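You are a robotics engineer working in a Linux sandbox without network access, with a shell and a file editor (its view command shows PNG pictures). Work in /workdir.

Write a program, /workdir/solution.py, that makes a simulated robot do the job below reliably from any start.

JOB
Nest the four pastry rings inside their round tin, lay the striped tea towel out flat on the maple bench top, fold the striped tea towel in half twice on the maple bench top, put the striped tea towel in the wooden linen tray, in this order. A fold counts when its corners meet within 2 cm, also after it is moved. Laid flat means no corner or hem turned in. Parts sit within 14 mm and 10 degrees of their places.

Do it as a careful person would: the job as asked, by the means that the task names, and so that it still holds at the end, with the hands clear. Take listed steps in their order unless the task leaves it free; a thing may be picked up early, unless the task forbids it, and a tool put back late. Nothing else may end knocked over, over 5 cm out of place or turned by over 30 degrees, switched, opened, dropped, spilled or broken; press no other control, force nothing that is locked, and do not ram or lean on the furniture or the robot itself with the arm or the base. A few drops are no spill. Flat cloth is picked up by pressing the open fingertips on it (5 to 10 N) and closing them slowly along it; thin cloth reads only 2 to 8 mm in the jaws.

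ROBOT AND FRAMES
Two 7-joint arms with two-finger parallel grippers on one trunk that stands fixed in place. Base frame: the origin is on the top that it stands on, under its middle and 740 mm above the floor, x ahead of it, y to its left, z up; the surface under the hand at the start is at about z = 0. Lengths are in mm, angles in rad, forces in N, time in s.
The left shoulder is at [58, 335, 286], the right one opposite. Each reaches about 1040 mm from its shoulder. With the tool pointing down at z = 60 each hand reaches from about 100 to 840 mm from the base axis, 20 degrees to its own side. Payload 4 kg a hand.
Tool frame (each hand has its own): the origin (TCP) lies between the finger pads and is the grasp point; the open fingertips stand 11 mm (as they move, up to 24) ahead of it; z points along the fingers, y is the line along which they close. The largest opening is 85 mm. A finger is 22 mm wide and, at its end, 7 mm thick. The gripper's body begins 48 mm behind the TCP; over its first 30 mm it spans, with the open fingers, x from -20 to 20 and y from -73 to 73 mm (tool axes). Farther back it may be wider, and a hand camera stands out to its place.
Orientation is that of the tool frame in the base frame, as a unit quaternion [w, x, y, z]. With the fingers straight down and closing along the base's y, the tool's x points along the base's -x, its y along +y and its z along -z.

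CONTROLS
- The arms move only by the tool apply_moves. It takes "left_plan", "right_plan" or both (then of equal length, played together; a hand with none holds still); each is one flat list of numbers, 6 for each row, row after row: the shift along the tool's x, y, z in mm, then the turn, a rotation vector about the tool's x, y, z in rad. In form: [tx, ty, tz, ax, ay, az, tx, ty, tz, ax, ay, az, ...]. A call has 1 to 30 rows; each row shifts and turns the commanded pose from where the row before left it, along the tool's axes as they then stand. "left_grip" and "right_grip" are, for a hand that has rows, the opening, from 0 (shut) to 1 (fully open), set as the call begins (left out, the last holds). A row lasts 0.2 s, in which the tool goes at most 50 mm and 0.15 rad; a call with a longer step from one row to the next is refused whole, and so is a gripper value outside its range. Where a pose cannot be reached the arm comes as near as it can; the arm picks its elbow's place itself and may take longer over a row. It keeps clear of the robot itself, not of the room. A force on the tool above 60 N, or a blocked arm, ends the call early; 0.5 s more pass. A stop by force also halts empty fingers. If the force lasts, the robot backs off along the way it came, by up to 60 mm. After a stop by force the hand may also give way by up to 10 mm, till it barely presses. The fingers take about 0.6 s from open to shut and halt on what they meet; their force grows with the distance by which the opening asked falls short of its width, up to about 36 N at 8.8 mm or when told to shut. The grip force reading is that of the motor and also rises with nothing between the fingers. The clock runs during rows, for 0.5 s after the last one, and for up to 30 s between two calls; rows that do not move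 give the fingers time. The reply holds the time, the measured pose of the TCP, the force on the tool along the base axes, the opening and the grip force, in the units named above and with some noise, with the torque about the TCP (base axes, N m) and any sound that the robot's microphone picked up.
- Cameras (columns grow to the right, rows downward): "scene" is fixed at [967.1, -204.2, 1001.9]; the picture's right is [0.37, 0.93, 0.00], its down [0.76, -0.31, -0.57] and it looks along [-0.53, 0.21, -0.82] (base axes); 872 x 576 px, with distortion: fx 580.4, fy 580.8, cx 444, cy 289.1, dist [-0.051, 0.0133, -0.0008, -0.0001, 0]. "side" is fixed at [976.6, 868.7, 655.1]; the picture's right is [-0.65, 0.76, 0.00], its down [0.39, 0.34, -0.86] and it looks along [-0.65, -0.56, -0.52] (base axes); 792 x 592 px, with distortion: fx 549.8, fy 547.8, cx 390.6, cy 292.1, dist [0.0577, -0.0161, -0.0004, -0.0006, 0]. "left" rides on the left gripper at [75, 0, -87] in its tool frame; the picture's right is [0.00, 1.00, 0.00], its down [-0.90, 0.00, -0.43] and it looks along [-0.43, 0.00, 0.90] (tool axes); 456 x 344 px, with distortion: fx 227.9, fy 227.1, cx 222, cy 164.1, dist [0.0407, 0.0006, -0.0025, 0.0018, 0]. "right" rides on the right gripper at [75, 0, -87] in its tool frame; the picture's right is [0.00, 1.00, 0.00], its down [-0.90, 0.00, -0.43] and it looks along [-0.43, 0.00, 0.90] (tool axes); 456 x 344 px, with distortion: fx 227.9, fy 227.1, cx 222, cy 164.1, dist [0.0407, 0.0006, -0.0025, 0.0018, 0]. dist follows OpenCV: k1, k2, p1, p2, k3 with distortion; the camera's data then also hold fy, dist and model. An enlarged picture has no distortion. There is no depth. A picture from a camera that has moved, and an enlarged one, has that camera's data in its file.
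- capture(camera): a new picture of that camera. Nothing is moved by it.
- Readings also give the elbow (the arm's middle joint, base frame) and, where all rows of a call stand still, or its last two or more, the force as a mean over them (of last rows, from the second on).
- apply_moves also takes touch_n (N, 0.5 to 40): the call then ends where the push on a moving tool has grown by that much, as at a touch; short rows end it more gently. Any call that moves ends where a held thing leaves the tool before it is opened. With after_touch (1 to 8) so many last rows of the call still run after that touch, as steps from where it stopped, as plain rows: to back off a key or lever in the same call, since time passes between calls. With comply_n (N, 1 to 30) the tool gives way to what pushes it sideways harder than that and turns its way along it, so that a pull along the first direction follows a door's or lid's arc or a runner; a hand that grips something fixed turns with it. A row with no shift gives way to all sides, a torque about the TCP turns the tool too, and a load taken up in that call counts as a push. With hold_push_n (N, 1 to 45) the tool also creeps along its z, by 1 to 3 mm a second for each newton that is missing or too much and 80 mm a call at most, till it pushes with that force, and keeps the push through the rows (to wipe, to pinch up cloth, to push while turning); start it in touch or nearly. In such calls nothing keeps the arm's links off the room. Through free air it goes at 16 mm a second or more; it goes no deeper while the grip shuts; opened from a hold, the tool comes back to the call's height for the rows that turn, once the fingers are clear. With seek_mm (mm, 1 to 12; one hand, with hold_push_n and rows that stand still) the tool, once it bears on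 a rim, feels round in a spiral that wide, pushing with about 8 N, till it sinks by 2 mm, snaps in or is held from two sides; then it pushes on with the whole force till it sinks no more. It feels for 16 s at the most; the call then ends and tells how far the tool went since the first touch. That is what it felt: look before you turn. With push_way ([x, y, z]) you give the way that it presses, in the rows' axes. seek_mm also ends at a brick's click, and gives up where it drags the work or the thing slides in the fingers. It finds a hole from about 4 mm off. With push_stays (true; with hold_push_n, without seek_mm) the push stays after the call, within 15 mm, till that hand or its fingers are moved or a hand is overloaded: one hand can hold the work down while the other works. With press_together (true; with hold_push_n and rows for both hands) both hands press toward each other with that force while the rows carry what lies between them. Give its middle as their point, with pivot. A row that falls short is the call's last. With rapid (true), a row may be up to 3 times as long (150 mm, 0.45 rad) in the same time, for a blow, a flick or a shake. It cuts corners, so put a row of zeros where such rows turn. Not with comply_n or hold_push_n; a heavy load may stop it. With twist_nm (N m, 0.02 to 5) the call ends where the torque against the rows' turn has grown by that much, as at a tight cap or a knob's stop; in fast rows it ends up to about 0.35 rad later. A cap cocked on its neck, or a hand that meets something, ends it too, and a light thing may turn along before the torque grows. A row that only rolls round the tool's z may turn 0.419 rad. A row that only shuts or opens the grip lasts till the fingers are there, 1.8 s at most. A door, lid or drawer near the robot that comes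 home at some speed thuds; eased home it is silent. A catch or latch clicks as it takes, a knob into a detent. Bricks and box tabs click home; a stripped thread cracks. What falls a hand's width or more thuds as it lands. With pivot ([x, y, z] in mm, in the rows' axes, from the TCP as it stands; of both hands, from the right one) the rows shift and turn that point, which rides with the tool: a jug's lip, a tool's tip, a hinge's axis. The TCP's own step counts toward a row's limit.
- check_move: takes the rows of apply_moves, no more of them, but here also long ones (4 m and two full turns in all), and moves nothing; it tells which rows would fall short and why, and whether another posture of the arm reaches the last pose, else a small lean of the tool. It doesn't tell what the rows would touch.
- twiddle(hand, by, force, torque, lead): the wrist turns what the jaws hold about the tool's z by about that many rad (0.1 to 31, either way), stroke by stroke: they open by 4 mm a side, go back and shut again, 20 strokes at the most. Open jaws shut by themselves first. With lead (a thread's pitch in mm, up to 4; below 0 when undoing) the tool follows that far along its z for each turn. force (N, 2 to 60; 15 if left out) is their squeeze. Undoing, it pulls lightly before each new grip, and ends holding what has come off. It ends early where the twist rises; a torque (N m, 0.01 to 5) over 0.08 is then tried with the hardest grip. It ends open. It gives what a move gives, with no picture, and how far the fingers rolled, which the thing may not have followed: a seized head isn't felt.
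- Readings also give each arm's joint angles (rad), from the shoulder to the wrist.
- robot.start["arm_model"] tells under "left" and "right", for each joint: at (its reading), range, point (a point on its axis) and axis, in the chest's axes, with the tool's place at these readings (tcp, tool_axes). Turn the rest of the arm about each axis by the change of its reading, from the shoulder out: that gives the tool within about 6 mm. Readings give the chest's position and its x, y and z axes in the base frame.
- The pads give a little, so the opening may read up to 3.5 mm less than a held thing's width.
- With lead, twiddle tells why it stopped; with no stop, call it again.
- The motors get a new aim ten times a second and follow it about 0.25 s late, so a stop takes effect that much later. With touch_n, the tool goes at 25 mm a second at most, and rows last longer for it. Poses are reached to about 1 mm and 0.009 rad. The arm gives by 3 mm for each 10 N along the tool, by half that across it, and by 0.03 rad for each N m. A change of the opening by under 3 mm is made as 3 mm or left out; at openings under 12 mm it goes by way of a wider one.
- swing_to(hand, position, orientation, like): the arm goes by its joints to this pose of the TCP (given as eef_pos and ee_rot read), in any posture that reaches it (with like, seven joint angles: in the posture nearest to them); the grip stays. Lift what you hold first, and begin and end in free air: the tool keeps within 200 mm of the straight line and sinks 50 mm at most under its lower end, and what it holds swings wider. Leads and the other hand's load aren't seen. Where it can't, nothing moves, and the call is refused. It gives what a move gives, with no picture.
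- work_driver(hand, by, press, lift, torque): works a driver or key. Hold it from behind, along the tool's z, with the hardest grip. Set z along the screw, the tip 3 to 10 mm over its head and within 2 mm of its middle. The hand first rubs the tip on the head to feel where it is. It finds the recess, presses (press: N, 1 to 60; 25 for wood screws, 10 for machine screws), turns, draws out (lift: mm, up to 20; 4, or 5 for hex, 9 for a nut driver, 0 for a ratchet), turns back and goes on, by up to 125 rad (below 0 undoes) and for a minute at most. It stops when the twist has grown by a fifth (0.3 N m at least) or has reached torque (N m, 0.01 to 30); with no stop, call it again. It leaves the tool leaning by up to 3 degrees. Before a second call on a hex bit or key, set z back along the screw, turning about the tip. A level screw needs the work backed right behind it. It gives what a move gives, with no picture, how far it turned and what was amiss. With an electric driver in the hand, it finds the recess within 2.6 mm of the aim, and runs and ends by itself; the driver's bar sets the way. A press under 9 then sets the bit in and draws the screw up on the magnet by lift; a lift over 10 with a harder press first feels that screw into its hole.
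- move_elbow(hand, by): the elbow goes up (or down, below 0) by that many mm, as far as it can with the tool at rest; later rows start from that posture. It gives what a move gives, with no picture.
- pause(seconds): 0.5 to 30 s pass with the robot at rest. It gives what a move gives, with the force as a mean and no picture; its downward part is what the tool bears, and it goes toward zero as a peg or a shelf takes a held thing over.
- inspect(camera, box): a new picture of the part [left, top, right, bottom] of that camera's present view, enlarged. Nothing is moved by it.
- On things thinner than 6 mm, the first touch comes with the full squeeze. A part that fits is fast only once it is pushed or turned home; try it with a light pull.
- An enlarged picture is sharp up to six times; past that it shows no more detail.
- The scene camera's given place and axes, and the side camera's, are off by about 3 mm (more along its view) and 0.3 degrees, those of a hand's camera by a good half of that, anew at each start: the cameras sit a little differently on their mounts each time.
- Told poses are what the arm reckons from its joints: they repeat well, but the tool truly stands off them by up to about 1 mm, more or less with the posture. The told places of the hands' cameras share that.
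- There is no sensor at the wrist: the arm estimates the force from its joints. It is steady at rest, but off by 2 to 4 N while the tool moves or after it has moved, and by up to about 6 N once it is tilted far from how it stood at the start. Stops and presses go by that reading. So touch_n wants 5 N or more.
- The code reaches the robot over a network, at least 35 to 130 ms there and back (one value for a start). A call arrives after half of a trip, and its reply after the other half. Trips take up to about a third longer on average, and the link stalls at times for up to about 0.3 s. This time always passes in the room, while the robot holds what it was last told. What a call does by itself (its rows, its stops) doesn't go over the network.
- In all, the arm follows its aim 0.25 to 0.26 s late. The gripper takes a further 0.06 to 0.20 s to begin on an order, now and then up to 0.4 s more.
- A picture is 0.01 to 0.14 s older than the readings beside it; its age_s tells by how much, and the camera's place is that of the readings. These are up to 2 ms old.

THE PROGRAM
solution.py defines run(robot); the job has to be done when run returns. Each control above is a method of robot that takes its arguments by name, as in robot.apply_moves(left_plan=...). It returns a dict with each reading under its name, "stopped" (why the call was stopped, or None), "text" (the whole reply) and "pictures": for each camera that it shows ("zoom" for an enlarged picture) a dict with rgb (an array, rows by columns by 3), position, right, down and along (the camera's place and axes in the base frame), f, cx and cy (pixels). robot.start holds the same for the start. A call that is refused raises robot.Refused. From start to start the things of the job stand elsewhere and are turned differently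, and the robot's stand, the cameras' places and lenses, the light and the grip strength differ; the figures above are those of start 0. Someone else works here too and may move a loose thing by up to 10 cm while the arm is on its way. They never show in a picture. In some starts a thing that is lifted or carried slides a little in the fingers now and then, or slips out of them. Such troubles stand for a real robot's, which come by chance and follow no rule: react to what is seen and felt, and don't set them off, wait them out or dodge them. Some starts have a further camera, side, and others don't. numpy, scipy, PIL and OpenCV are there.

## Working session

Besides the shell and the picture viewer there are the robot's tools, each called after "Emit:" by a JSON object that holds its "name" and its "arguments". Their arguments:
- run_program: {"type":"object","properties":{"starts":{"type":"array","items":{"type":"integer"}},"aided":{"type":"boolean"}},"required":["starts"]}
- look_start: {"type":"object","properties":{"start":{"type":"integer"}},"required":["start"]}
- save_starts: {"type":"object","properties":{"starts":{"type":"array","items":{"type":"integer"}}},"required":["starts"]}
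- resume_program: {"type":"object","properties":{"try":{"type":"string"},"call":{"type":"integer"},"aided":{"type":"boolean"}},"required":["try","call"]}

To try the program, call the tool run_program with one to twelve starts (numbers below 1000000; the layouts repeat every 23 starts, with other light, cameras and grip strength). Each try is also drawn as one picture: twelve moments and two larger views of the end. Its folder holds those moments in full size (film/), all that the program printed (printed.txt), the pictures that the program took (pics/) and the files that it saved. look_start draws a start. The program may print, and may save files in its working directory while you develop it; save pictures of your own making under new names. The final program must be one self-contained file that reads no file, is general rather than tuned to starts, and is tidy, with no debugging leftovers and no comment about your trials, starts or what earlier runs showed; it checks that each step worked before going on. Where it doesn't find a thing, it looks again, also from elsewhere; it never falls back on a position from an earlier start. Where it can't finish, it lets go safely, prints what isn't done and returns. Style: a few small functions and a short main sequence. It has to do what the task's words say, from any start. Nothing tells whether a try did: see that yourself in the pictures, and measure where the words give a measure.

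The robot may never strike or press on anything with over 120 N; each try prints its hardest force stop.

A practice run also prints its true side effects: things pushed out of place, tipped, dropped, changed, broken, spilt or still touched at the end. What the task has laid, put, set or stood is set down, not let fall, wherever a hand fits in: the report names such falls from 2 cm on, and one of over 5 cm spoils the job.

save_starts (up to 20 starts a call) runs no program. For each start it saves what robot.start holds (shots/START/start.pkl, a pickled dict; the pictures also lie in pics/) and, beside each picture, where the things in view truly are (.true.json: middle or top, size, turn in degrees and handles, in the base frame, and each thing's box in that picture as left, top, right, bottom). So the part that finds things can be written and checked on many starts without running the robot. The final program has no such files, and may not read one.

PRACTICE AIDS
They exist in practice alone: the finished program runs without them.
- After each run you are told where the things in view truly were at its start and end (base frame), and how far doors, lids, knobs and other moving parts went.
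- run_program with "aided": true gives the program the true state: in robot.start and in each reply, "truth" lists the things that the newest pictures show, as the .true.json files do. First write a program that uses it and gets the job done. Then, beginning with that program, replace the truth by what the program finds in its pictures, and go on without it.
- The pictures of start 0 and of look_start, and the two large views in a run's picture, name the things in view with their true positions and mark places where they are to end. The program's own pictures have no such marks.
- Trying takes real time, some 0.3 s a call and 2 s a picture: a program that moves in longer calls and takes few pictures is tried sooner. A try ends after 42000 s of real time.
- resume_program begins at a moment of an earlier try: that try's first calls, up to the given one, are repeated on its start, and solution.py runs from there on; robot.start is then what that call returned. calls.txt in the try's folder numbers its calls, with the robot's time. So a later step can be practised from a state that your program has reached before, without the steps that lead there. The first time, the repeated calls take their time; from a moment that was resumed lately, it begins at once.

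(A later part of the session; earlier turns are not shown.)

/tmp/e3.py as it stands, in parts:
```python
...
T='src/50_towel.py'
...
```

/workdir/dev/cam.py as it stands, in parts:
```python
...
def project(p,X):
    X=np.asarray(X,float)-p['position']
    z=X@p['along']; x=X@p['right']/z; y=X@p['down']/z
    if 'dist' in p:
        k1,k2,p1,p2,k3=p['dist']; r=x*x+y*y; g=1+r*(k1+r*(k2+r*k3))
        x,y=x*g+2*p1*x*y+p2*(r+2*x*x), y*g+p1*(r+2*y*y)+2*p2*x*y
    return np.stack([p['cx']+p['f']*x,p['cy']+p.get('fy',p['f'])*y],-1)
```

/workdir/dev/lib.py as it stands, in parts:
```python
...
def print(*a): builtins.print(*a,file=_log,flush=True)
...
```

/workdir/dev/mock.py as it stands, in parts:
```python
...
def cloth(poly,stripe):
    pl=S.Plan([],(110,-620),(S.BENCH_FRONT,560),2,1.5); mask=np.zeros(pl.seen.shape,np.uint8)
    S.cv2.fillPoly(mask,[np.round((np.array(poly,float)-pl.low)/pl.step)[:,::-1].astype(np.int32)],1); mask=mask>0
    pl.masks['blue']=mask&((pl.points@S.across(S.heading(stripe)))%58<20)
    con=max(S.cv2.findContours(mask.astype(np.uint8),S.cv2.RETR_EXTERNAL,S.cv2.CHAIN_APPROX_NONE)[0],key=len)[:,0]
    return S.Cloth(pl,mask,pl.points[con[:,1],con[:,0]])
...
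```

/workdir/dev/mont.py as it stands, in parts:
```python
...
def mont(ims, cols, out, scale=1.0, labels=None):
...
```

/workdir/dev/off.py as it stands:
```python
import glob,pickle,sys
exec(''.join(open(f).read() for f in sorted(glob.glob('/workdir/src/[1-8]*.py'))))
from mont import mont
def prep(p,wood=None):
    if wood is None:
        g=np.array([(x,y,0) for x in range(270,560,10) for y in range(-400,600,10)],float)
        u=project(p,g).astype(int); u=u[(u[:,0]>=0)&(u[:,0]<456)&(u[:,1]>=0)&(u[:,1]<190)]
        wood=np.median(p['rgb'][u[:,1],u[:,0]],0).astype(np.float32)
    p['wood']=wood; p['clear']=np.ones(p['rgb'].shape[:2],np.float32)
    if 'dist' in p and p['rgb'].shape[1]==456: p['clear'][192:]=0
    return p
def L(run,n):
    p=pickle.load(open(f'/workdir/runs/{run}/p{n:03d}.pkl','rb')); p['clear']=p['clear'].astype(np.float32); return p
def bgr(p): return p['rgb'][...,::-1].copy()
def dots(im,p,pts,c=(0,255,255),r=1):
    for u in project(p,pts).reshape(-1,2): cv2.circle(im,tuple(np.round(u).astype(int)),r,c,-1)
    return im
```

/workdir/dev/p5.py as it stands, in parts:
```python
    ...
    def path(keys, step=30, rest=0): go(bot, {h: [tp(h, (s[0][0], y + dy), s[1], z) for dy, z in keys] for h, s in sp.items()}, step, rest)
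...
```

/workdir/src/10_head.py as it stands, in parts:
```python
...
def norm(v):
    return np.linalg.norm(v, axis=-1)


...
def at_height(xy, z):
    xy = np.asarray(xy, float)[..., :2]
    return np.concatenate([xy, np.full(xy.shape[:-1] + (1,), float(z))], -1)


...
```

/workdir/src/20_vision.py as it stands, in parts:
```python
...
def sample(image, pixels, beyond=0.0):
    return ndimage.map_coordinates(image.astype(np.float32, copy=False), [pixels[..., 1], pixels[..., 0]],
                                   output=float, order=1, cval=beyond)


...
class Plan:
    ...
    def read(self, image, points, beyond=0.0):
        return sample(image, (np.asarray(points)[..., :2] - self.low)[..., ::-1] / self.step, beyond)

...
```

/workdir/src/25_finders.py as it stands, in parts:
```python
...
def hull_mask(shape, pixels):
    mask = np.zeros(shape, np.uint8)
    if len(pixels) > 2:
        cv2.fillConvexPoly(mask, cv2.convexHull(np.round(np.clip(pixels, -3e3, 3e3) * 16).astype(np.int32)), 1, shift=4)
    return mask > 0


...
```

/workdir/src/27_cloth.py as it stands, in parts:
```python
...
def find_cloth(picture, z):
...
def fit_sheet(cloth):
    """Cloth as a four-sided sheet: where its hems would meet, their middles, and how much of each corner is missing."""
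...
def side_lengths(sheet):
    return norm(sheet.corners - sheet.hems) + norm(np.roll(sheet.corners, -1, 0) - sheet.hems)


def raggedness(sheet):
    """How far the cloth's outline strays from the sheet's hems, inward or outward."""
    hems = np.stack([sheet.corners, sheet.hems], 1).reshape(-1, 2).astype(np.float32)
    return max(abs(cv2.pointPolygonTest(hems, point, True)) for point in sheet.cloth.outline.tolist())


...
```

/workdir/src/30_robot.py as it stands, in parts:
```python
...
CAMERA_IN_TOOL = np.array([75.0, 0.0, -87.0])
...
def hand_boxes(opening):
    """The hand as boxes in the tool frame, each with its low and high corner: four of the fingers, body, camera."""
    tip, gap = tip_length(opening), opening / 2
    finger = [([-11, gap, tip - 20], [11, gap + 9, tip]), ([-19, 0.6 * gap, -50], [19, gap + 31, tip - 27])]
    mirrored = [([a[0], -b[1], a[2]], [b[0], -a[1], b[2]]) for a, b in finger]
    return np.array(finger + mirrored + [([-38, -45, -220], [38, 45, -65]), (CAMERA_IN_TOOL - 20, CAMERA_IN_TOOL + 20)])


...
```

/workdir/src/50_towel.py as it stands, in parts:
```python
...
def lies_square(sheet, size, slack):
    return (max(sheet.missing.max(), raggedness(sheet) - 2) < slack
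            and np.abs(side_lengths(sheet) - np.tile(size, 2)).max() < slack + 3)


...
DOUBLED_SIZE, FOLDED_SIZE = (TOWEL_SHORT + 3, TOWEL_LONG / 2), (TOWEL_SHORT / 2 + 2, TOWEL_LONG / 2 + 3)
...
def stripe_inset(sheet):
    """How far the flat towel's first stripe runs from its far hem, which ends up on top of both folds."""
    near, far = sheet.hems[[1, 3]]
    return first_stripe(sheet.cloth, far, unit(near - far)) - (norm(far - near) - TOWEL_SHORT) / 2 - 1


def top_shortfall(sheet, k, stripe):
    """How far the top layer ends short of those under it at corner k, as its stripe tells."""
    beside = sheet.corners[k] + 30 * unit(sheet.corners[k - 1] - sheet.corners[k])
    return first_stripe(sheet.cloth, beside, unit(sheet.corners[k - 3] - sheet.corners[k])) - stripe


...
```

```bash
cd /workdir && cat src/30_robot.py | sed -n 1,400p
```

```text
# ---------------------------------------------------------------- the robot

SHOULDERS = {"left": np.array([60.0, 330.0, 286.0]), "right": np.array([60.0, -330.0, 286.0])}
CAMERA_IN_TOOL = np.array([75.0, 0.0, -87.0])
SIDE = {"left": 1, "right": -1}
OTHER = {"left": "right", "right": "left"}
PARKED = {"left": np.array([300.0, 640.0, 330.0]), "right": np.array([400.0, -440.0, 330.0])}
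MAX_OPENING = 85
TRAVEL_HEIGHT = 120
PATIENCE = 2700  # seconds after which a step that went wrong is not begun again


def tip_length(opening):
    """How far the fingertips stand ahead of the TCP."""
    return np.sqrt(57 ** 2 - (opening / 2 - 5.5) ** 2) - 32.7


def hand_boxes(opening):
    """The hand as boxes in the tool frame, each with its low and high corner: four of the fingers, body, camera."""
    tip, gap = tip_length(opening), opening / 2
    finger = [([-11, gap, tip - 20], [11, gap + 9, tip]), ([-19, 0.6 * gap, -50], [19, gap + 31, tip - 27])]
    mirrored = [([a[0], -b[1], a[2]], [b[0], -a[1], b[2]]) for a, b in finger]
    return np.array(finger + mirrored + [([-38, -45, -220], [38, 45, -65]), (CAMERA_IN_TOOL - 20, CAMERA_IN_TOOL + 20)])


def clearance(pose, opening, obstacles):
    """The least distance from the hand at this pose to any of these points."""
    local = ((obstacles - pose.at) @ pose.axes)[:, None]
    low, high = hand_boxes(opening).transpose(1, 0, 2)
    beyond = np.maximum(low - local, local - high)
    return (norm(np.maximum(beyond, 0)) + np.minimum(beyond.max(-1), 0)).min(initial=1e3)


def easy_yaw(hand, at, yaw=None, period=np.pi):
    """The yaw in the middle of the wrist's range at a place, or the equivalent of a yaw that is nearest to it."""
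    middle = bearing(at[:2] - SHOULDERS[hand][:2]) - np.pi
    return middle if yaw is None else middle + (yaw - middle + period / 2) % period - period / 2


def leaning(lean, yaw):
    """Tool axes at a yaw, leant over by a level rotation vector."""
    return turned(lean) @ downward(yaw)


def least_lean(radius, z):
    """How far the fingers should point away from the shoulder here, so that the elbow stays ahead of it if it can."""
    upper, fore, hand = 421, 314, 336
    costs = {}
    for lean in np.arange(-40, 60) / 50:
        wrist = np.array([radius - hand * np.sin(lean), z + hand * np.cos(lean) - SHOULDERS["left"][2]])
        span = norm(wrist)
        if 262 < span < 712:
            upper_rise = bearing(wrist) + np.arccos((span ** 2 + upper ** 2 - fore ** 2) / (2 * span * upper))
            fore_rise = bearing(wrist) - np.arccos((span ** 2 + fore ** 2 - upper ** 2) / (2 * span * fore))
            if fore_rise + np.pi / 2 - lean < 1.98:
                costs[lean] = abs(lean) + 5 * max(upper_rise - 1.48, 0)
    if not costs:
        raise Trouble("a place is out of reach")
    return min(costs, key=costs.get)


def fingertips(hand, at, z, yaw, opening=0, lean=None):
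    """The pose that has the fingertips at this place; with no lean given, as upright as the arm allows."""
    out = np.asarray(at, float)[:2] - SHOULDERS[hand][:2]
    middle = easy_yaw(hand, np.asarray(at, float))
    yaw = middle + np.clip((yaw - middle + np.pi) % (2 * np.pi) - np.pi, -2.9, 2.9)
    lean = least_lean(norm(out), z) * unit(out) if lean is None else lean
    axes = leaning(-at_height(across(lean), 0), yaw)
    return Pose(at_height(at, z) - tip_length(opening) * axes[:, 2], axes)


def parked(hand):
    return Pose(PARKED[hand], downward(easy_yaw(hand, PARKED[hand])))


def tips_of(pose, opening=0):
    return pose.at + tip_length(opening) * pose.axes[:, 2]


def lean_and_yaw(hand, pose):
    lean = turn_onto(-UP, pose.axes[:, 2])
    yaw = bearing(-(lean.T @ pose.axes)[:, 0])
    return Rotation.from_matrix(lean).as_rotvec(), easy_yaw(hand, pose.at, yaw, 2 * np.pi)


def between(hand, a, b, count):
    """Poses along the straight way from a to b, with the wrist turning the way that its range allows."""
    (lean_a, yaw_a), (lean_b, yaw_b) = lean_and_yaw(hand, a), lean_and_yaw(hand, b)
    return [Pose(a.at + (b.at - a.at) * t, leaning(lean_a + (lean_b - lean_a) * t, yaw_a + (yaw_b - yaw_a) * t))
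            for t in np.arange(1, count + 1) / count]


def row_count(hand, a, b, step):
    (lean_a, yaw_a), (lean_b, yaw_b) = lean_and_yaw(hand, a), lean_and_yaw(hand, b)
    turn = norm(lean_b - lean_a) + abs(yaw_b - yaw_a)
    return int(np.ceil(max(norm(b.at - a.at) / step, turn / 0.145, 1e-3)))


def hands_apart(a, b):
    """The least distance between the two hands' axes, from the grippers' bodies up to the wrists."""
    one, other = (pose.at - np.linspace(50, 312, 10)[:, None] * pose.axes[:, 2] for pose in (a, b))
    return norm(one[:, None] - other).min()


def as_rows(poses):
    return [float(value) for a, b in zip(poses, poses[1:])
            for value in (*a.axes.T @ (b.at - a.at), *Rotation.from_matrix(a.axes.T @ b.axes).as_rotvec())]


def shifted(pose, shift):
    return Pose(pose.at + shift, pose.axes)


def view_pose(target, distance, yaw):
    """The upright hand pose whose camera has the target in the middle of the view that the fingers leave free."""
    axes = downward(yaw)
    return Pose(target - axes @ (distance * unit([-0.19, 0, 1]) + CAMERA_IN_TOOL), axes)


def mount_error(picture, pose):
    """How far a hand camera sits from its told place, in the tool frame, by where it sees the open fingers' edges."""
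    field = edge_distance(morph(tints(picture["rgb"], picture["wood"])[0] < -0.85, cv2.MORPH_OPEN, 2))
    edges = np.concatenate([np.linspace([7.5, 42.6, 11], [-4.5, 42.6, 11], 8),
                            np.linspace([-10.5, 42.6, 5], [-10.5, 42.6, -13], 8)])
    edges, error = np.concatenate([edges, edges * [1, -1, 1]]), np.zeros(3)
    for softness in (7, 1):
        fit = least_squares(lambda e: sample(field, project(picture, pose.at + (edges - e) @ pose.axes.T), 30),
                            error, loss="cauchy", f_scale=softness)
        error = fit.x
    return error if np.mean(np.abs(fit.fun) < 1.5) > 0.8 else np.zeros(3)


class Bot:
    """The robot's controls in terms of poses in the base frame."""

    def __init__(self, robot):
        self.robot, self.readings, self.wood, self.mounts, self.asked = robot, robot.start, {}, {}, {}

    def pose(self, hand):
        w, x, y, z = self.readings[hand + "_ee_rot"]
        return Pose(np.array(self.readings[hand + "_eef_pos"], float), Rotation.from_quat([x, y, z, w]).as_matrix())

    def opening(self, hand):
        return self.readings[hand + "_grip_width"]

    def load(self, hand):
        return self.readings[hand + "_ft_force"][2]

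    def has_time(self):
        return self.readings["t"] < PATIENCE

    def holds(self, hand):
        return self.readings[hand + "_grasp_force"] > 5 and self.opening(hand) > 0.8

    def has_cloth(self, hand):
        return self.asked.get(hand) == 0 and 0.8 < self.opening(hand) < 20

    def send(self, paths, grips=None, **options):
        """Play lists of poses, one row from each to the next; gives the reason if that was stopped."""
        self.asked.update(grips or {})
        options.update({hand + "_grip": min(opening / MAX_OPENING, 1.0) for hand, opening in (grips or {}).items()})
        for first in range(0, len(next(iter(paths.values()))) - 1, 30):
            plans = {hand + "_plan": as_rows(path[first:first + 31]) for hand, path in paths.items()}
            try:
                self.readings = self.robot.apply_moves(**plans, **options)
            except self.robot.Refused as refusal:
                raise Trouble(f"a move was refused: {refusal}") from refusal
            if self.readings["stopped"]:
                return self.readings["stopped"]
        return None

    def route(self, ways, step, rest=0):
        """Rows through lists of waypoints, which the hands pass at the same moments."""
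        paths = {hand: [self.pose(hand)] for hand in ways}
        for goals in zip(*ways.values()):
            count = max(row_count(hand, paths[hand][-1], goal, step) for hand, goal in zip(ways, goals))
            for hand, goal in zip(ways, goals):
                paths[hand] += between(hand, paths[hand][-1], goal, count)
        return {hand: path + path[-1:] * rest for hand, path in paths.items()}

    def follow(self, ways, step=48, grips=None, rest=0):
        paths = self.route(ways, step, rest)
        gaps = [hands_apart(*poses) for poses in zip(*(paths.get(hand, repeat(self.pose(hand))) for hand in HANDS))]
        if min(gaps) < min(125, gaps[0] - 5):
            raise Trouble("the hands would come too near each other")
        stopped = self.send(paths, grips)
        if stopped:
            raise Trouble(stopped)
        for hand, way in ways.items():
            if norm(self.pose(hand).at - way[-1].at) > 15:
                raise Trouble(f"the {hand} hand did not get to its goal")

    def move(self, hand, *way, step=48, grip=None, rest=0):
        self.follow({hand: way}, step, None if grip is None else {hand: grip}, rest)

    def feel(self, hand, shift, step):
        """Move slowly until the tool meets something; tells whether it did."""
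        stopped = self.shift({hand: shift}, step, touch_n=6)
        if stopped and "as much as was asked" not in stopped:
            raise Trouble(stopped)
        return bool(stopped)

    def grip(self, grips, rows=1, **options):
        self.send({hand: [self.pose(hand)] * (rows + 1) for hand in grips}, grips, **options)

    def shift(self, shifts, step=48, **options):
        return self.send(self.route({hand: [shifted(self.pose(hand), shift)] for hand, shift in shifts.items()}, step),
                         **options)

    def rise(self, hands, z):
        low = [hand for hand in hands if self.pose(hand).at[2] < z]
        if low:
            self.follow({hand: [Pose(at_height(self.pose(hand).at, z), self.pose(hand).axes)] for hand in low})

    def park(self, hands):
        """Raise the hands and take them to their own sides, out of the fixed camera's view of the work."""
        if hands:
            self.rise(hands, TRAVEL_HEIGHT)
            self.unwind(hands)
            self.follow({hand: [parked(hand)] for hand in hands}, grips=dict.fromkeys(hands, MAX_OPENING))

    def unwind(self, hands):
        """Swing arms whose upper joints have wound round against each other back into their usual posture."""
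        for hand in hands:
            if abs(self.readings[hand + "_joint angles"][2]) > 1.3:
                self.rise([hand], 250)
                at, axes = parked(hand)
                x, y, z, w = Rotation.from_matrix(axes).as_quat().tolist()
                usual = [-SIDE[hand] * float(bearing(at - SHOULDERS[hand])), 0.2, 0, 1.5, 0, 1.4, 0]
                with suppress(self.robot.Refused):
                    self.readings = self.robot.swing_to(hand=hand, position=at.tolist(), orientation=[w, x, y, z],
                                                        like=usual)

    def calibrate(self):
        """Have each hand's camera look at its own fingertips against the bare back of the bench."""
        places = {"left": np.array([280.0, 330.0, 220.0]), "right": np.array([240.0, -140.0, 200.0])}
        self.follow({hand: [Pose(at, downward(-np.pi))] for hand, at in places.items()},
                    grips={hand: MAX_OPENING for hand in HANDS}, rest=2)
        for hand in HANDS:
            pose = self.pose(hand)
            tips = pose.at + np.array(list(product((-25, 25), (-55, 55), [11]))) @ pose.axes.T
            self.mounts[hand] = mount_error(self.look(hand, tips), pose)
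        self.park(HANDS)

    def look(self, camera, around=None):
        """A picture, enlarged to what holds these points, with the wood's colour and where no robot is in the way."""
        if around is None or camera not in self.wood:
            picture = self.annotate(self.robot.capture(camera=camera)["pictures"][camera], camera)
            if around is None:
                return picture
        pixels = project(self.camera_now(camera), around)
        size = self.robot.start["pictures"][camera]["rgb"].shape[1::-1]
        low, high = np.clip(pixels.min(0), 0, np.subtract(size, 30)), np.clip(pixels.max(0), 30, size)
        box = [int(v) for v in (*low, *np.maximum(high, low + 30))]
        return self.annotate(self.robot.inspect(camera=camera, box=box)["pictures"]["zoom"], camera)

    def camera_now(self, camera):
        picture = dict(self.robot.start["pictures"][camera])
        if camera in HANDS:
            then, now = Bot(self.robot).pose(camera), self.pose(camera)
            turn = now.axes @ then.axes.T
            picture.update({axis: turn @ picture[axis] for axis in ("right", "down", "along")},
                           position=now.at + turn @ (picture["position"] - then.at))
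        return picture

    def annotate(self, picture, camera):
        if camera in self.mounts:
            picture = dict(picture, position=picture["position"] + self.pose(camera).axes @ self.mounts[camera])
        picture = dict(picture, clear=(~self.own_body(picture, camera)).astype(np.float32))
        if camera not in self.wood:
            pixels = project(picture, np.array(list(product(range(120, 560, 6), range(-120, 400, 6), [0]))))
            columns, rows = pixels[sample(picture["clear"], pixels) > 0.99].astype(int).T
            rgb = picture["rgb"][rows, columns].astype(np.float32)
            warmth = rgb[:, 0] / (rgb[:, 2] + 1)
            self.wood[camera] = np.median(rgb[warmth > 0.85 * np.percentile(warmth, 70)], 0)
        return dict(picture, wood=self.wood[camera])

    def own_body(self, picture, camera):
        """The pixels that the robot's hands and arms cover."""
        parts = []
        for hand in HANDS:
            pose, shoulder = self.pose(hand), SHOULDERS[hand]
            boxes = hand_boxes(self.opening(hand)) + np.array([[-1.5], [1.5]])
            parts += [pose.at + np.array(list(product(*box.T))) @ pose.axes.T
                      for box in (boxes[:4] if hand == camera else boxes)]
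            joints = [at_height(shoulder, 0), shoulder, np.array(self.readings[hand + "_elbow"], float),
                      pose.at - 310 * pose.axes[:, 2], pose.at - 190 * pose.axes[:, 2]]
            for a, b in list(zip(joints, joints[1:]))[:1 if hand == camera else None]:
                parts.append(np.concatenate([circle(end, unit(b - a), 58, 12) for end in np.linspace(a, b, 8)]))
        parts.append(np.concatenate([circle(z * UP, UP, 60, 12) for z in (0, 120)]))
        covered = np.zeros(picture["rgb"].shape[:2], bool)
        for points in parts:
            ahead = (points - picture["position"]) @ picture["along"] > 0.55 * norm(points - picture["position"])
            covered |= hull_mask(covered.shape, project(picture, points[ahead]))
        return covered
```

```bash
cd /workdir && for s in 188 193 196 198; do echo == $s; ls runs/082_start$s/pics | grep png | tr '\n' ' '; echo; done; sed -n 1,12p runs/082_start188/calls.txt | cut -c1-250; cat runs/082_start188/pics/0{50,60}*.json | head -50; cat src/20_vision.py
```

```text
== 188
000_left.png 000_right.png 000_scene.png 000_side.png 003_left.png 004_zoom.png 005_right.png 006_zoom.png 009_scene.png 010_zoom.png 012_zoom.png 014_zoom.png 017_zoom.png 019_zoom.png 026_zoom.png 027_zoom.png 040_zoom.png 043_zoom.png 045_zoom.png 047_zoom.png 049_zoom.png 057_zoom.png 058_zoom.png 071_zoom.png 074_zoom.png 076_zoom.png 078_zoom.png 080_zoom.png 088_zoom.png 089_zoom.png 102_zoom.png 104_zoom.png 107_zoom.png 109_zoom.png 111_zoom.png 118_zoom.png 119_zoom.png 132_zoom.png 135_zoom.png 137_zoom.png 140_zoom.png 143_zoom.png 145_zoom.png 154_zoom.png 157_zoom.png 174_zoom.png 192_zoom.png 198_zoom.png 228_zoom.png 238_zoom.png 258_zoom.png 267_zoom.png 282_zoom.png 292_zoom.png 294_zoom.png 303_zoom.png 313_zoom.png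 328_zoom.png 330_zoom.png 341_zoom.png 343_zoom.png 345_zoom.png 355_zoom.png 
== 193
000_left.png 000_right.png 000_scene.png 000_side.png 003_left.png 004_zoom.png 005_right.png 006_zoom.png 009_scene.png 010_zoom.png 012_zoom.png 014_zoom.png 017_zoom.png 019_zoom.png 026_zoom.png 027_zoom.png 040_zoom.png 043_zoom.png 045_zoom.png 047_zoom.png 050_zoom.png 057_zoom.png 058_zoom.png 071_zoom.png 074_zoom.png 076_zoom.png 078_zoom.png 081_zoom.png 088_zoom.png 089_zoom.png 103_zoom.png 105_zoom.png 107_zoom.png 110_zoom.png 112_zoom.png 123_zoom.png 125_zoom.png 127_zoom.png 130_zoom.png 132_zoom.png 139_zoom.png 140_zoom.png 153_zoom.png 155_zoom.png 157_zoom.png 161_zoom.png 163_zoom.png 165_zoom.png 174_zoom.png 177_zoom.png 194_zoom.png 211_zoom.png 216_zoom.png 246_zoom.png 257_zoom.png 277_zoom.png 287_zoom.png 302_zoom.png 311_zoom.png 352_zoom.png 358_zoom.png 378_zoom.png 383_zoom.png 403_zoom.png 419_zoom.png 425_zoom.png 455_zoom.png 464_zoom.png 497_zoom.png 506_zoom.png 517_zoom.png 536_zoom.png 546_zoom.png 560_zoom.png 569_zoom.png 571_zoom.png 579_zoom.png 591_zoom.png 606_zoom.png 608_zoom.png 619_zoom.png 621_zoom.png 623_zoom.png 631_zoom.png 
== 196
000_left.png 000_right.png 000_scene.png 000_side.png 003_left.png 004_zoom.png 005_right.png 006_zoom.png 009_scene.png 010_zoom.png 012_zoom.png 014_zoom.png 017_zoom.png 019_zoom.png 026_zoom.png 027_zoom.png 041_zoom.png 043_zoom.png 045_zoom.png 048_zoom.png 050_zoom.png 057_zoom.png 058_zoom.png 072_zoom.png 074_zoom.png 076_zoom.png 079_zoom.png 081_zoom.png 088_zoom.png 089_zoom.png 1002_zoom.png 1017_zoom.png 1024_zoom.png 103_zoom.png 1051_zoom.png 105_zoom.png 1060_zoom.png 1076_zoom.png 107_zoom.png 1091_zoom.png 1097_zoom.png 110_zoom.png 1124_zoom.png 112_zoom.png 1135_zoom.png 1174_zoom.png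 1183_zoom.png 1199_zoom.png 119_zoom.png 120_zoom.png 1214_zoom.png 1220_zoom.png 1246_zoom.png 1256_zoom.png 1285_zoom.png 1294_zoom.png 1306_zoom.png 1318_zoom.png 1333_zoom.png 133_zoom.png 1349_zoom.png 1355_zoom.png 135_zoom.png 137_zoom.png 1383_zoom.png 1393_zoom.png 1408_zoom.png 141_zoom.png 1424_zoom.png 1430_zoom.png 143_zoom.png 1457_zoom.png 145_zoom.png 1466_zoom.png 148_zoom.png 1492_zoom.png 1501_zoom.png 1512_zoom.png 1525_zoom.png 1542_zoom.png 1558_zoom.png 1564_zoom.png 1601_zoom.png 1618_zoom.png 1638_zoom.png 1653_zoom.png 1659_zoom.png 165_zoom.png 1685_zoom.png 1701_zoom.png 1720_zoom.png 1740_zoom.png 1755_zoom.png 1761_zoom.png 1788_zoom.png 1810_zoom.png 182_zoom.png 188_zoom.png 218_zoom.png 228_zoom.png 250_zoom.png 261_zoom.png 273_zoom.png 285_zoom.png 303_zoom.png 320_zoom.png 326_zoom.png 354_zoom.png 364_zoom.png 382_zoom.png 398_zoom.png 404_zoom.png 433_zoom.png 442_zoom.png 458_zoom.png 478_zoom.png 484_zoom.png 511_zoom.png 521_zoom.png 540_zoom.png 550_zoom.png 564_zoom.png 573_zoom.png 593_zoom.png 608_zoom.png 615_zoom.png 641_zoom.png 670_zoom.png 680_zoom.png 695_zoom.png 711_zoom.png 717_zoom.png 744_zoom.png 753_zoom.png 772_zoom.png 782_zoom.png 787_zoom.png 802_zoom.png 807_zoom.png 827_zoom.png 832_zoom.png 852_zoom.png 857_zoom.png 882_zoom.png 889_zoom.png 917_zoom.png 933_zoom.png 938_zoom.png 953_zoom.png 959_zoom.png 986_zoom.png 
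== 198
000_left.png 000_right.png 000_scene.png 000_side.png 003_left.png 004_zoom.png 005_right.png 006_zoom.png 009_scene.png 010_zoom.png 012_zoom.png 014_zoom.png 017_zoom.png 019_zoom.png 026_zoom.png 027_zoom.png 033_zoom.png 036_zoom.png 038_zoom.png 041_zoom.png 044_zoom.png 046_zoom.png 048_zoom.png 050_zoom.png 057_zoom.png 058_zoom.png 072_zoom.png 075_zoom.png 077_zoom.png 079_zoom.png 082_zoom.png 089_zoom.png 090_zoom.png 1017_zoom.png 1026_zoom.png 103_zoom.png 1041_zoom.png 1056_zoom.png 1062_zoom.png 106_zoom.png 1089_zoom.png 108_zoom.png 1098_zoom.png 110_zoom.png 1113_zoom.png 1129_zoom.png 1134_zoom.png 113_zoom.png 1160_zoom.png 1170_zoom.png 1187_zoom.png 1202_zoom.png 1207_zoom.png 120_zoom.png 121_zoom.png 1233_zoom.png 1242_zoom.png 1273_zoom.png 1282_zoom.png 1297_zoom.png 1313_zoom.png 1319_zoom.png 1345_zoom.png 134_zoom.png 1354_zoom.png 136_zoom.png 1370_zoom.png 1385_zoom.png 138_zoom.png 1391_zoom.png 1419_zoom.png 1428_zoom.png 142_zoom.png 144_zoom.png 1459_zoom.png 1468_zoom.png 146_zoom.png 1479_zoom.png 1494_zoom.png 149_zoom.png 1509_zoom.png 1515_zoom.png 1543_zoom.png 1552_zoom.png 1586_zoom.png 1596_zoom.png 1611_zoom.png 1626_zoom.png 1632_zoom.png 1659_zoom.png 1668_zoom.png 166_zoom.png 1707_zoom.png 1716_zoom.png 1727_zoom.png 1738_zoom.png 1754_zoom.png 1770_zoom.png 1776_zoom.png 1815_zoom.png 1835_zoom.png 184_zoom.png 190_zoom.png 219_zoom.png 229_zoom.png 249_zoom.png 259_zoom.png 274_zoom.png 284_zoom.png 304_zoom.png 321_zoom.png 327_zoom.png 347_zoom.png 353_zoom.png 373_zoom.png 414_zoom.png 430_zoom.png 445_zoom.png 452_zoom.png 479_zoom.png 496_zoom.png 516_zoom.png 522_zoom.png 550_zoom.png 567_zoom.png 582_zoom.png 587_zoom.png 614_zoom.png 631_zoom.png 647_zoom.png 653_zoom.png 680_zoom.png 696_zoom.png 716_zoom.png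 735_zoom.png 751_zoom.png 757_zoom.png 784_zoom.png 815_zoom.png 824_zoom.png 836_zoom.png 847_zoom.png 862_zoom.png 878_zoom.png 884_zoom.png 910_zoom.png 921_zoom.png 951_zoom.png 967_zoom.png 984_zoom.png 990_zoom.png 
1 5.4 s apply_moves
2 5.4 s capture
3 5.5 s inspect
4 5.5 s capture
5 5.6 s inspect
6 8.0 s apply_moves
7 8.8 s apply_moves
8 8.8 s capture
9 8.9 s inspect
10 11.4 s apply_moves
11 11.5 s inspect
12 12.6 s apply_moves
# ---------------------------------------------------------------- pictures

def project(picture, points):
    rays = np.asarray(points, float) - picture["position"]
    depth = np.maximum(rays @ picture["along"], 1.0)
    x, y = rays @ picture["right"] / depth, rays @ picture["down"] / depth
    if "dist" in picture:
        k1, k2, p1, p2, k3 = picture["dist"]
        r = np.minimum(x * x + y * y, 2.0)
        gain = 1 + r * (k1 + r * (k2 + r * k3))
        x, y = x * gain + 2 * p1 * x * y + p2 * (r + 2 * x * x), y * gain + p1 * (r + 2 * y * y) + 2 * p2 * x * y
    return np.stack([picture["cx"] + picture["f"] * x, picture["cy"] + picture.get("fy", picture["f"]) * y], -1)


def sample(image, pixels, beyond=0.0):
    return ndimage.map_coordinates(image.astype(np.float32, copy=False), [pixels[..., 1], pixels[..., 0]],
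                                   output=float, order=1, cval=beyond)


def disc(radius):
    size = 2 * int(round(radius)) + 1
    return cv2.getStructuringElement(cv2.MORPH_ELLIPSE, (size, size))


def morph(mask, operation, radius):
    return cv2.morphologyEx(mask.astype(np.uint8), operation, disc(radius)) > 0


def largest(mask):
    labels, count = ndimage.label(mask)
    return labels == 1 + np.argmax(np.bincount(labels.ravel())[1:]) if count else mask


def edge_distance(mask):
    """Signed distance in pixels from a mask's edge; below 0 inside it."""
    out, inside = (cv2.distanceTransform(m.astype(np.uint8), cv2.DIST_L2, 5) for m in (~mask, mask))
    return np.where(mask, 0.5 - inside, out - 0.5).clip(-1e3, 1e3)


def tints(rgb, wood):
    """Brightness, red against green and green against blue, as logarithms relative to the bench's wood."""
    logs = np.log(cv2.GaussianBlur(rgb.astype(np.float32), (0, 0), 0.8) / wood + 0.04)
    return logs.mean(-1), logs[..., 0] - logs[..., 1], logs[..., 1] - logs[..., 2]


def colours(rgb, wood):
    _, red, yellow = tints(rgb, wood)
    masks = {"red": red > 0.35,
             "yellow": (yellow > 0.45) & (np.abs(red) < 0.25),
             "green": (red < -0.22) & (yellow > -0.06),
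             "blue": yellow < -0.5}
    painted = np.any(list(masks.values()), 0)
    masks["grey"] = (red + yellow < -0.28) & ~painted
    masks["thing"] = masks["grey"] | painted
    return masks


class Plan:
    """What pictures show of a level plane, seen from straight above: rows run along x, columns along y."""

    def __init__(self, pictures, low, high, z=0.0, step=2.0):
        self.low, self.step = np.array(low, float), step
        self.points = np.stack(np.meshgrid(*(np.arange(a, b, step) for a, b in zip(low, high)), indexing="ij"), -1)
        self.rgb = np.ones(self.points.shape[:2] + (3,), np.float32)
        self.seen = np.zeros(self.points.shape[:2], bool)
        for picture in pictures:
            pixels = project(picture, at_height(self.points, z)).astype(np.float32)
            fresh = (sample(picture["clear"], pixels) > 0.99) & ~self.seen
            rgb = cv2.remap(picture["rgb"], pixels, None, cv2.INTER_LINEAR) / picture["wood"]
            self.rgb[fresh] = rgb[fresh]
            self.seen |= fresh
        self.masks = colours(self.rgb, 1.0)

    def read(self, image, points, beyond=0.0):
        return sample(image, (np.asarray(points)[..., :2] - self.low)[..., ::-1] / self.step, beyond)

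    def peak(self, score):
        return self.points[np.unravel_index(np.argmax(score), score.shape)]

    def morph(self, mask, operation, radius):
        return morph(mask, operation, radius / self.step)


def fit_rect(plan, feature, size, near, far):
    """The rectangle along whose outline the feature falls most from `near` inside to `far` outside."""
    def bands(at, angle):
        return [rect_outline(Rect(at, angle, np.add(size, 2 * grow)), 80) for grow in (-near, far)]

    reach = int(norm(size) / 2 / plan.step) + 10
    found = []
    for angle in np.radians(np.arange(-90, 90, 2)):
        kernel = np.zeros((2 * reach + 1,) * 2, np.float32)
        for band, sign in zip(bands(np.zeros(2), angle), (1, -1)):
            np.add.at(kernel, tuple(np.round(band / plan.step + reach).astype(int).T), sign / len(band))
        score = cv2.filter2D(feature, -1, kernel, borderType=cv2.BORDER_CONSTANT)
        found.append((score.max(), angle, plan.peak(score)))
    score, angle, at = max(found, key=lambda f: f[0])
    return Rect(at, angle, size), score

cat: 'runs/082_start188/pics/050*.json': No such file or directory
cat: 'runs/082_start188/pics/060*.json': No such file or directory
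```

```bash
cd /workdir && cat runs/082_start188/pics/303_zoom.json; echo; cat runs/082_start188/pics/003_left.json; echo; grep -n "def look_down" -A14 src/*.py; grep -n "def towel_mask" -A22 src/*.py; cat dev/mont.py; nproc
```

```text
{"position": [478.0, -290.6, 509.2], "right": [-0.0009, -1.0, -0.0026], "down": [-0.8941, -0.0003, 0.4481], "along": [-0.4481, 0.0027, -0.894], "f": 304.7, "cx": 225.7, "cy": 239.1, "age_s": 0.05}
{"position": [354.6, 330.0, 306.9], "right": [0.0013, -1.0, -0.004], "down": [-0.9027, -0.0029, 0.4303], "along": [-0.4303, 0.0031, -0.9027], "f": 227.9, "cx": 222.0, "cy": 164.1, "fy": 227.1, "dist": [0.0407, 0.0006, -0.0025, 0.0018, 0], "model": "radial", "age_s": 0.027}
src/45_tray.py:10:def look_down(bot, hand, at, distance, size, others=()):
src/45_tray.py-11-    """A picture of a stretch of the bench from above, with the other hands named taken out of the way."""
src/45_tray.py-12-    tips = tips_of(view_pose(at_height(at, 0), distance, -np.pi))
src/45_tray.py-13-    bot.rise([hand, *others], TRAVEL_HEIGHT)
src/45_tray.py-14-    bot.unwind([hand, *others])
src/45_tray.py-15-    ways = {other: [parked(other)] for other in others}
src/45_tray.py-16-    bot.follow({**ways, hand: [fingertips(hand, tips, tips[2], -np.pi)]}, grips={hand: MAX_OPENING}, rest=1)
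src/45_tray.py-17-    return bot.look(hand, at_height(rect_outline(Rect(np.asarray(at, float)[:2], 0, size)), 10))
src/45_tray.py-18-
src/45_tray.py-19-
src/45_tray.py-20-def measure_wooden(bot, hand, finder, places):
src/45_tray.py-21-    """The tray or the board, by a hand's camera."""
src/45_tray.py-22-    for place in places:
src/45_tray.py-23-        found = finder([look_down(bot, hand, place, 520, (460, 560))])
src/45_tray.py-24-        if found:
src/25_finders.py:36:def towel_mask(plan, tin=None):
src/25_finders.py-37-    """The largest patch of white and blue on the bench."""
src/25_finders.py-38-    cloth = (plan.masks["grey"] | plan.masks["blue"]) & plan.seen
src/25_finders.py-39-    if tin is not None:
src/25_finders.py-40-        cloth &= norm(plan.points - tin[:2]) > TIN_DIAMETER / 2 + 10
src/25_finders.py-41-    labels, count = ndimage.label(plan.morph(cloth, cv2.MORPH_OPEN, 4))
src/25_finders.py-42-    if not count:
src/25_finders.py-43-        return np.zeros_like(cloth)
src/25_finders.py-44-    blue, white = (ndimage.sum(plan.masks[c], labels, range(1, count + 1)) for c in ("blue", "grey"))
src/25_finders.py-45-    body = labels == 1 + np.argmax(np.minimum(3 * blue, white))
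src/25_finders.py-46-    return ndimage.binary_fill_holes(cloth & plan.morph(body, cv2.MORPH_DILATE, 6))
src/25_finders.py-47-
src/25_finders.py-48-
src/25_finders.py-49-def find_ring(plan, colour, towel):
src/25_finders.py-50-    """The rough middle of a ring; the towel's stripes don't count as the blue one."""
src/25_finders.py-51-    mask = plan.masks[colour] & plan.seen & (plan.points[..., 0] < BENCH_FRONT + 20)
src/25_finders.py-52-    if colour == "blue":
src/25_finders.py-53-        white = plan.morph(plan.masks["grey"] & towel, cv2.MORPH_OPEN, 4)
src/25_finders.py-54-        mask &= ~plan.morph(white, cv2.MORPH_DILATE, 14)
src/25_finders.py-55-    radius = RINGS[colour] / 2
src/25_finders.py-56-    amount = cv2.filter2D(mask.astype(np.float32), -1, disc((radius + 8) / plan.step).astype(np.float32))
src/25_finders.py-57-    if amount.max() * plan.step ** 2 < 5 * radius:
src/25_finders.py-58-        return None
import cv2, numpy as np, sys
def mont(ims, cols, out, scale=1.0, labels=None):
    ims=[cv2.imread(i) if isinstance(i,str) else i for i in ims]
    ims=[cv2.resize(i,None,fx=scale,fy=scale,interpolation=cv2.INTER_AREA if scale<1 else cv2.INTER_CUBIC) for i in ims]
    h=max(i.shape[0] for i in ims); w=max(i.shape[1] for i in ims)
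    rows=(len(ims)+cols-1)//cols
    M=np.zeros((rows*h,cols*w,3),np.uint8)
    for k,i in enumerate(ims):
        if i.ndim==2: i=cv2.cvtColor(i,cv2.COLOR_GRAY2BGR)
        i=i.copy()
        if labels: cv2.putText(i,str(labels[k]),(5,20),0,0.6,(0,255,255),2)
        M[k//cols*h:k//cols*h+i.shape[0],k%cols*w:k%cols*w+i.shape[1]]=i
    cv2.imwrite(out,M)
2
```

```bash
cd /workdir && cat > dev/an82.py <<'EOF'
import sys,json,os
sys.path.insert(0,'/workdir/dev')
exec(open('/workdir/dev/off.py').read())
def load(run,name):
    p=json.load(open(f'/workdir/runs/{run}/pics/{name}.json'))
    for k in ('position','right','down','along'): p[k]=np.array(p[k],float)
    p['rgb']=cv2.imread(f'/workdir/runs/{run}/pics/{name}.png')[...,::-1].copy()
    p['clear']=np.ones(p['rgb'].shape[:2],np.float32)
    return p
def wood_of(run,name):
    p=load(run,name); p['clear'][192:]=0
    pixels = project(p, np.array(list(product(range(120, 560, 6), range(-120, 400, 6), [0]))))
    columns, rows = pixels[sample(p["clear"], pixels) > 0.99].astype(int).T
    rgb = p["rgb"][rows, columns].astype(np.float32)
    warmth = rgb[:, 0] / (rgb[:, 2] + 1)
    return np.median(rgb[warmth > 0.85 * np.percentile(warmth, 70)], 0)
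def mask_fingers(p):
    # tool axes from the camera's
    C=np.array([[0,1,0],[-0.90,0,-0.43],[-0.43,0,0.90]]); C/=np.linalg.norm(C,axis=1)[:,None]
    R=np.array([p['right'],p['down'],p['along']]).T@C
    at=p['position']-R@CAMERA_IN_TOOL
    boxes = hand_boxes(85) + np.array([[-1.5], [1.5]])
    cov=np.zeros(p['rgb'].shape[:2],bool)
    for box in boxes[:4]:
        pts=at+np.array(list(product(*box.T)))@R.T
        ahead = (pts - p["position"]) @ p["along"] > 0.55 * norm(pts - p["position"])
        cov|=hull_mask(cov.shape,project(p,pts[ahead]))
    p['clear']=(~cov).astype(np.float32)
def pics(run,first=0):
    ns=sorted(int(f.split('_')[0]) for f in os.listdir(f'/workdir/runs/{run}/pics') if f.endswith('zoom.png'))
    return [n for n in ns if n>=first]
def get(run,n,hand='left'):
    p=load(run,f'{n:03d}_zoom'); p['wood']=wood_of(run,'003_left' if hand=='left' else '005_right'); mask_fingers(p); return p
def draw(p,sh,z):
    im=bgr(p)
    dots(im,p,at_height(sh.cloth.outline,z),(0,0,255),0)
    dots(im,p,at_height(sh.corners,z),(0,255,0),2); dots(im,p,at_height(sh.hems,z),(255,0,255),2)
    return im
np.set_printoptions(precision=1,suppress=True,linewidth=200)
if __name__=='__main__':
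    run=sys.argv[1]
    for n in pics(run,150):
        p=get(run,n)
        pos=p['position']
        kind='flat' if abs(pos[2]-472)<25 and p['rgb'].shape[1]>p['rgb'].shape[0]*1.2 else ''
        print(n,pos,p['rgb'].shape[:2],p['f'],kind)
EOF
python3 dev/an82.py 082_start196 | head -40;  python3 dev/an82.py 082_start188
```

```text
165 [464.9  18.3 294.6] (347, 456) 330.2 
182 [1301.4 -104.  1195.8] (577, 872) 2838.5 
188 [444.6  58.1 392.8] (347, 456) 337.3 
218 [487.1 127.6 471. ] (347, 456) 255.6 flat
228 [485.7 127.4 470.2] (347, 456) 253.9 flat
250 [487.4 126.2 471.1] (347, 456) 254.5 flat
261 [487.9 128.5 470.1] (347, 456) 253.9 flat
273 [486.5 129.8 471. ] (347, 456) 255.0 flat
285 [486.  127.7 470.6] (347, 456) 253.9 flat
303 [467.   17.  296.7] (347, 456) 336.2 
320 [1301.4 -104.  1195.8] (577, 872) 2838.5 
326 [443.7  59.1 393. ] (347, 456) 337.2 
354 [486.3 127.3 470.1] (347, 456) 254.4 flat
364 [487.  127.9 469.5] (347, 456) 253.3 flat
382 [464.5  17.2 294.5] (347, 456) 331.2 
398 [1301.4 -104.  1195.8] (577, 872) 2838.5 
404 [445.1 178.4 394.2] (347, 456) 338.3 
433 [486.2 130.4 471. ] (347, 456) 254.4 flat
442 [486.7 128.  469.4] (347, 456) 252.7 flat
458 [466.7  16.4 296.8] (347, 456) 335.2 
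478 [1301.4 -104.  1195.8] (577, 872) 2838.5 
484 [443.8  57.1 393.9] (347, 456) 338.3 
511 [486.5 128.5 471.1] (347, 456) 255.6 flat
521 [487.6 127.7 469.8] (347, 456) 254.4 flat
540 [484.9 105.1 470.7] (347, 456) 423.7 flat
550 [520.6 106.6 471.2] (347, 456) 423.7 flat
564 [426.6 105.7 340.9] (347, 456) 326.2 
573 [425.9 105.2 342.7] (347, 456) 330.2 
593 [465.7  17.5 291.9] (347, 456) 328.2 
608 [1301.4 -104.  1195.8] (577, 872) 2838.5 
615 [444.2 178.6 392.6] (347, 456) 336.2 
641 [487.2 126.9 469.3] (347, 456) 252.7 flat
670 [487.2 127.6 468.8] (347, 456) 252.2 flat
680 [486.8 127.5 470.3] (347, 456) 253.4 flat
695 [467.4  17.6 293.5] (347, 456) 332.2 
711 [1301.4 -104.  1195.8] (577, 872) 2838.5 
717 [445.4  59.2 394.4] (347, 456) 338.1 
744 [486.4 129.5 470.9] (347, 456) 254.5 flat
753 [486.  126.7 470.2] (347, 456) 255.0 flat
772 [485.3 104.8 471. ] (347, 456) 423.7 flat
154 [ 478.  -289.1  510.2] (347, 456) 306.3 
157 [483.8 149.  471.5] (347, 456) 253.9 flat
174 [467.   37.  296.7] (347, 456) 335.2 
192 [862.9 928.4 754.8] (577, 872) 1914.4 
198 [443.3  76.4 394.2] (347, 456) 338.3 
228 [486.1 148.2 470.5] (347, 456) 254.5 flat
238 [485.1 148.2 471. ] (347, 456) 255.6 flat
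258 [483.8 104.1 470.5] (347, 456) 423.7 flat
267 [520.4 105.1 471.5] (347, 456) 423.7 flat
282 [424.9 104.4 341.3] (347, 456) 326.2 
292 [425.1 105.8 344.3] (347, 456) 333.2 
294 [ 477.9 -288.9  508.6] (347, 456) 303.9 
303 [ 478.  -290.6  509.2] (347, 456) 304.7 
313 [520.2 104.9 470.2] (347, 456) 423.7 flat
328 [ 479.4 -290.3  509.7] (347, 456) 304.6 
330 [ 469.8 -231.9  393.1] (347, 456) 396.2 
341 [ 476.7 -291.6  509.7] (347, 456) 305.6 
343 [ 470.8 -233.3  392.9] (347, 456) 396.0 
345 [ 477.9 -289.3  509.7] (347, 456) 306.4 
355 [ 477.9 -289.8  509.4] (347, 456) 305.5 
```

```bash
cd /workdir && cat > dev/an82b.py <<'EOF'
__name__='x'
exec(open('/workdir/dev/an82.py').read())
def kinds(run):
    out=[]
    for n in pics(run,140):
        p=json.load(open(f'/workdir/runs/{run}/pics/{n:03d}_zoom.json')); x,y,z=p['position']; f=p['f']
        k=None
        if abs(z-470)<12 and f<300 and y>0: k='flat'
        elif abs(z-470)<12 and f>380 and x<500 and y>-100: k='fold1'
        elif abs(z-342)<12 and x<440: k='fold2'
        elif abs(z-393)<10 and f>370 and y<0: k='tray'
        if k: out.append((n,k))
    return out
EOF
cat > /tmp/a.py <<'EOF'
exec(open('/workdir/dev/an82b.py').read())
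ims=[];labs=[]
for s in sys.argv[2:]:
    run=f'{sys.argv[1]}_start{s}'; stripe=None; K=kinds(run)
    for i,(n,k) in enumerate(K):
        nxt=K[i+1][1] if i+1<len(K) else None
        if k=='flat' and nxt=='fold1':
            p=get(run,n); sh=fit_sheet(find_cloth(p,2)); stripe=stripe_inset(sh)
            print(s,n,'flat',side_lengths(sh),sh.missing,round(raggedness(sh),1),norm(sh.hems[[1, 0]] - sh.hems[[3, 2]]),'stripe',round(stripe,1))
            ims.append(draw(p,sh,2)); labs.append(f'{s} {n}')
        if k=='fold1':
            p=get(run,n); sh=fit_sheet(find_cloth(p,5))
            print(s,n,'fold1',side_lengths(sh),sh.missing,round(raggedness(sh),1))
            ims.append(draw(p,sh,5)); labs.append(f'{s} {n}')
        if k=='fold2':
            p=get(run,n); sh=fit_sheet(find_cloth(p,7))
            print(s,n,'fold2',side_lengths(sh),sh.missing,round(raggedness(sh),1),'short',round(top_shortfall(sh,2,stripe),1),lies_square(sh,FOLDED_SIZE,11))
            ims.append(draw(p,sh,7)); labs.append(f'{s} {n}')
mont(ims,4,'/tmp/m.png',1.0,labs)
EOF
python3 /tmp/a.py 082 193 196 198
```

```text
193 257 flat [332.6 473.6 334.  468. ] [2.7 1.1 4.6 1.4] 3.0 [333.1 468. ] stripe 55.5
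193 277 fold1 [336.5 235.5 332.7 235.6] [1.4 1.6 2.1 1.2] 5.7
193 302 fold2 [169.2 234.4 169.7 237. ] [1.5 9.4 2.4 3.4] 8.8 short 5.0 True
193 311 fold2 [169.1 235.2 169.6 237. ] [1.5 9.9 3.  3.4] 8.8 short 5.0 True
193 517 flat [334.9 474.2 332.2 472.6] [1.5 4.  1.  8.1] 6.1 [334.2 473.4] stripe 35.6
193 536 fold1 [334.5 237.  334.5 237. ] [1.5 1.5 0.  7.5] 6.0
193 560 fold2 [170.9 243.6 170.6 237. ] [2.1 3.2 8.2 2.8] 6.1 short 5.4 True
193 569 fold2 [170.7 243.4 168.2 237. ] [2.1 3.1 9.1 2.1] 6.0 short 4.1 True
196 521 flat [330.2 472.3 333.3 466.6] [2.9 1.4 8.1 4.4] 6.0 [334.5 465.1] stripe 55.2
196 540 fold1 [334.5 235.6 332.5 237.6] [0.6 1.5 4.9 4.6] 6.0
196 564 fold2 [170.7 240.2 169.9 235.5] [ 0.7 12.5  4.9  1.5] 11.7 short 8.3 False
196 573 fold2 [170.8 236.7 169.5 235.6] [ 0.7 12.5  1.6  1.5] 11.6 short 8.0 False
196 753 flat [322.9 470.8 331.2 460.9] [7.9 3.2 3.2 4. ] 8.0 [333.  467.6] stripe 36.7
196 772 fold1 [333.  233.1 334.4 235.2] [1.5 2.  5.7 5.4] 6.0
198 229 flat [337.2 481.9 335.8 470. ] [0.9 3.6 2.4 0.5] 4.1 [337. 474.] stripe 55.0
198 249 fold1 [336.  238.5 337.5 236.4] [0.  0.  0.  1.8] 4.5
198 274 fold2 [171.  246.  170.7 241.5] [ 1.5 15.1  0.5  2.7] 13.2 short 4.3 False
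198 284 fold2 [171.1 246.  169.3 238.8] [ 1.5 15.1  1.3  1.5] 13.1 short 4.5 False
```

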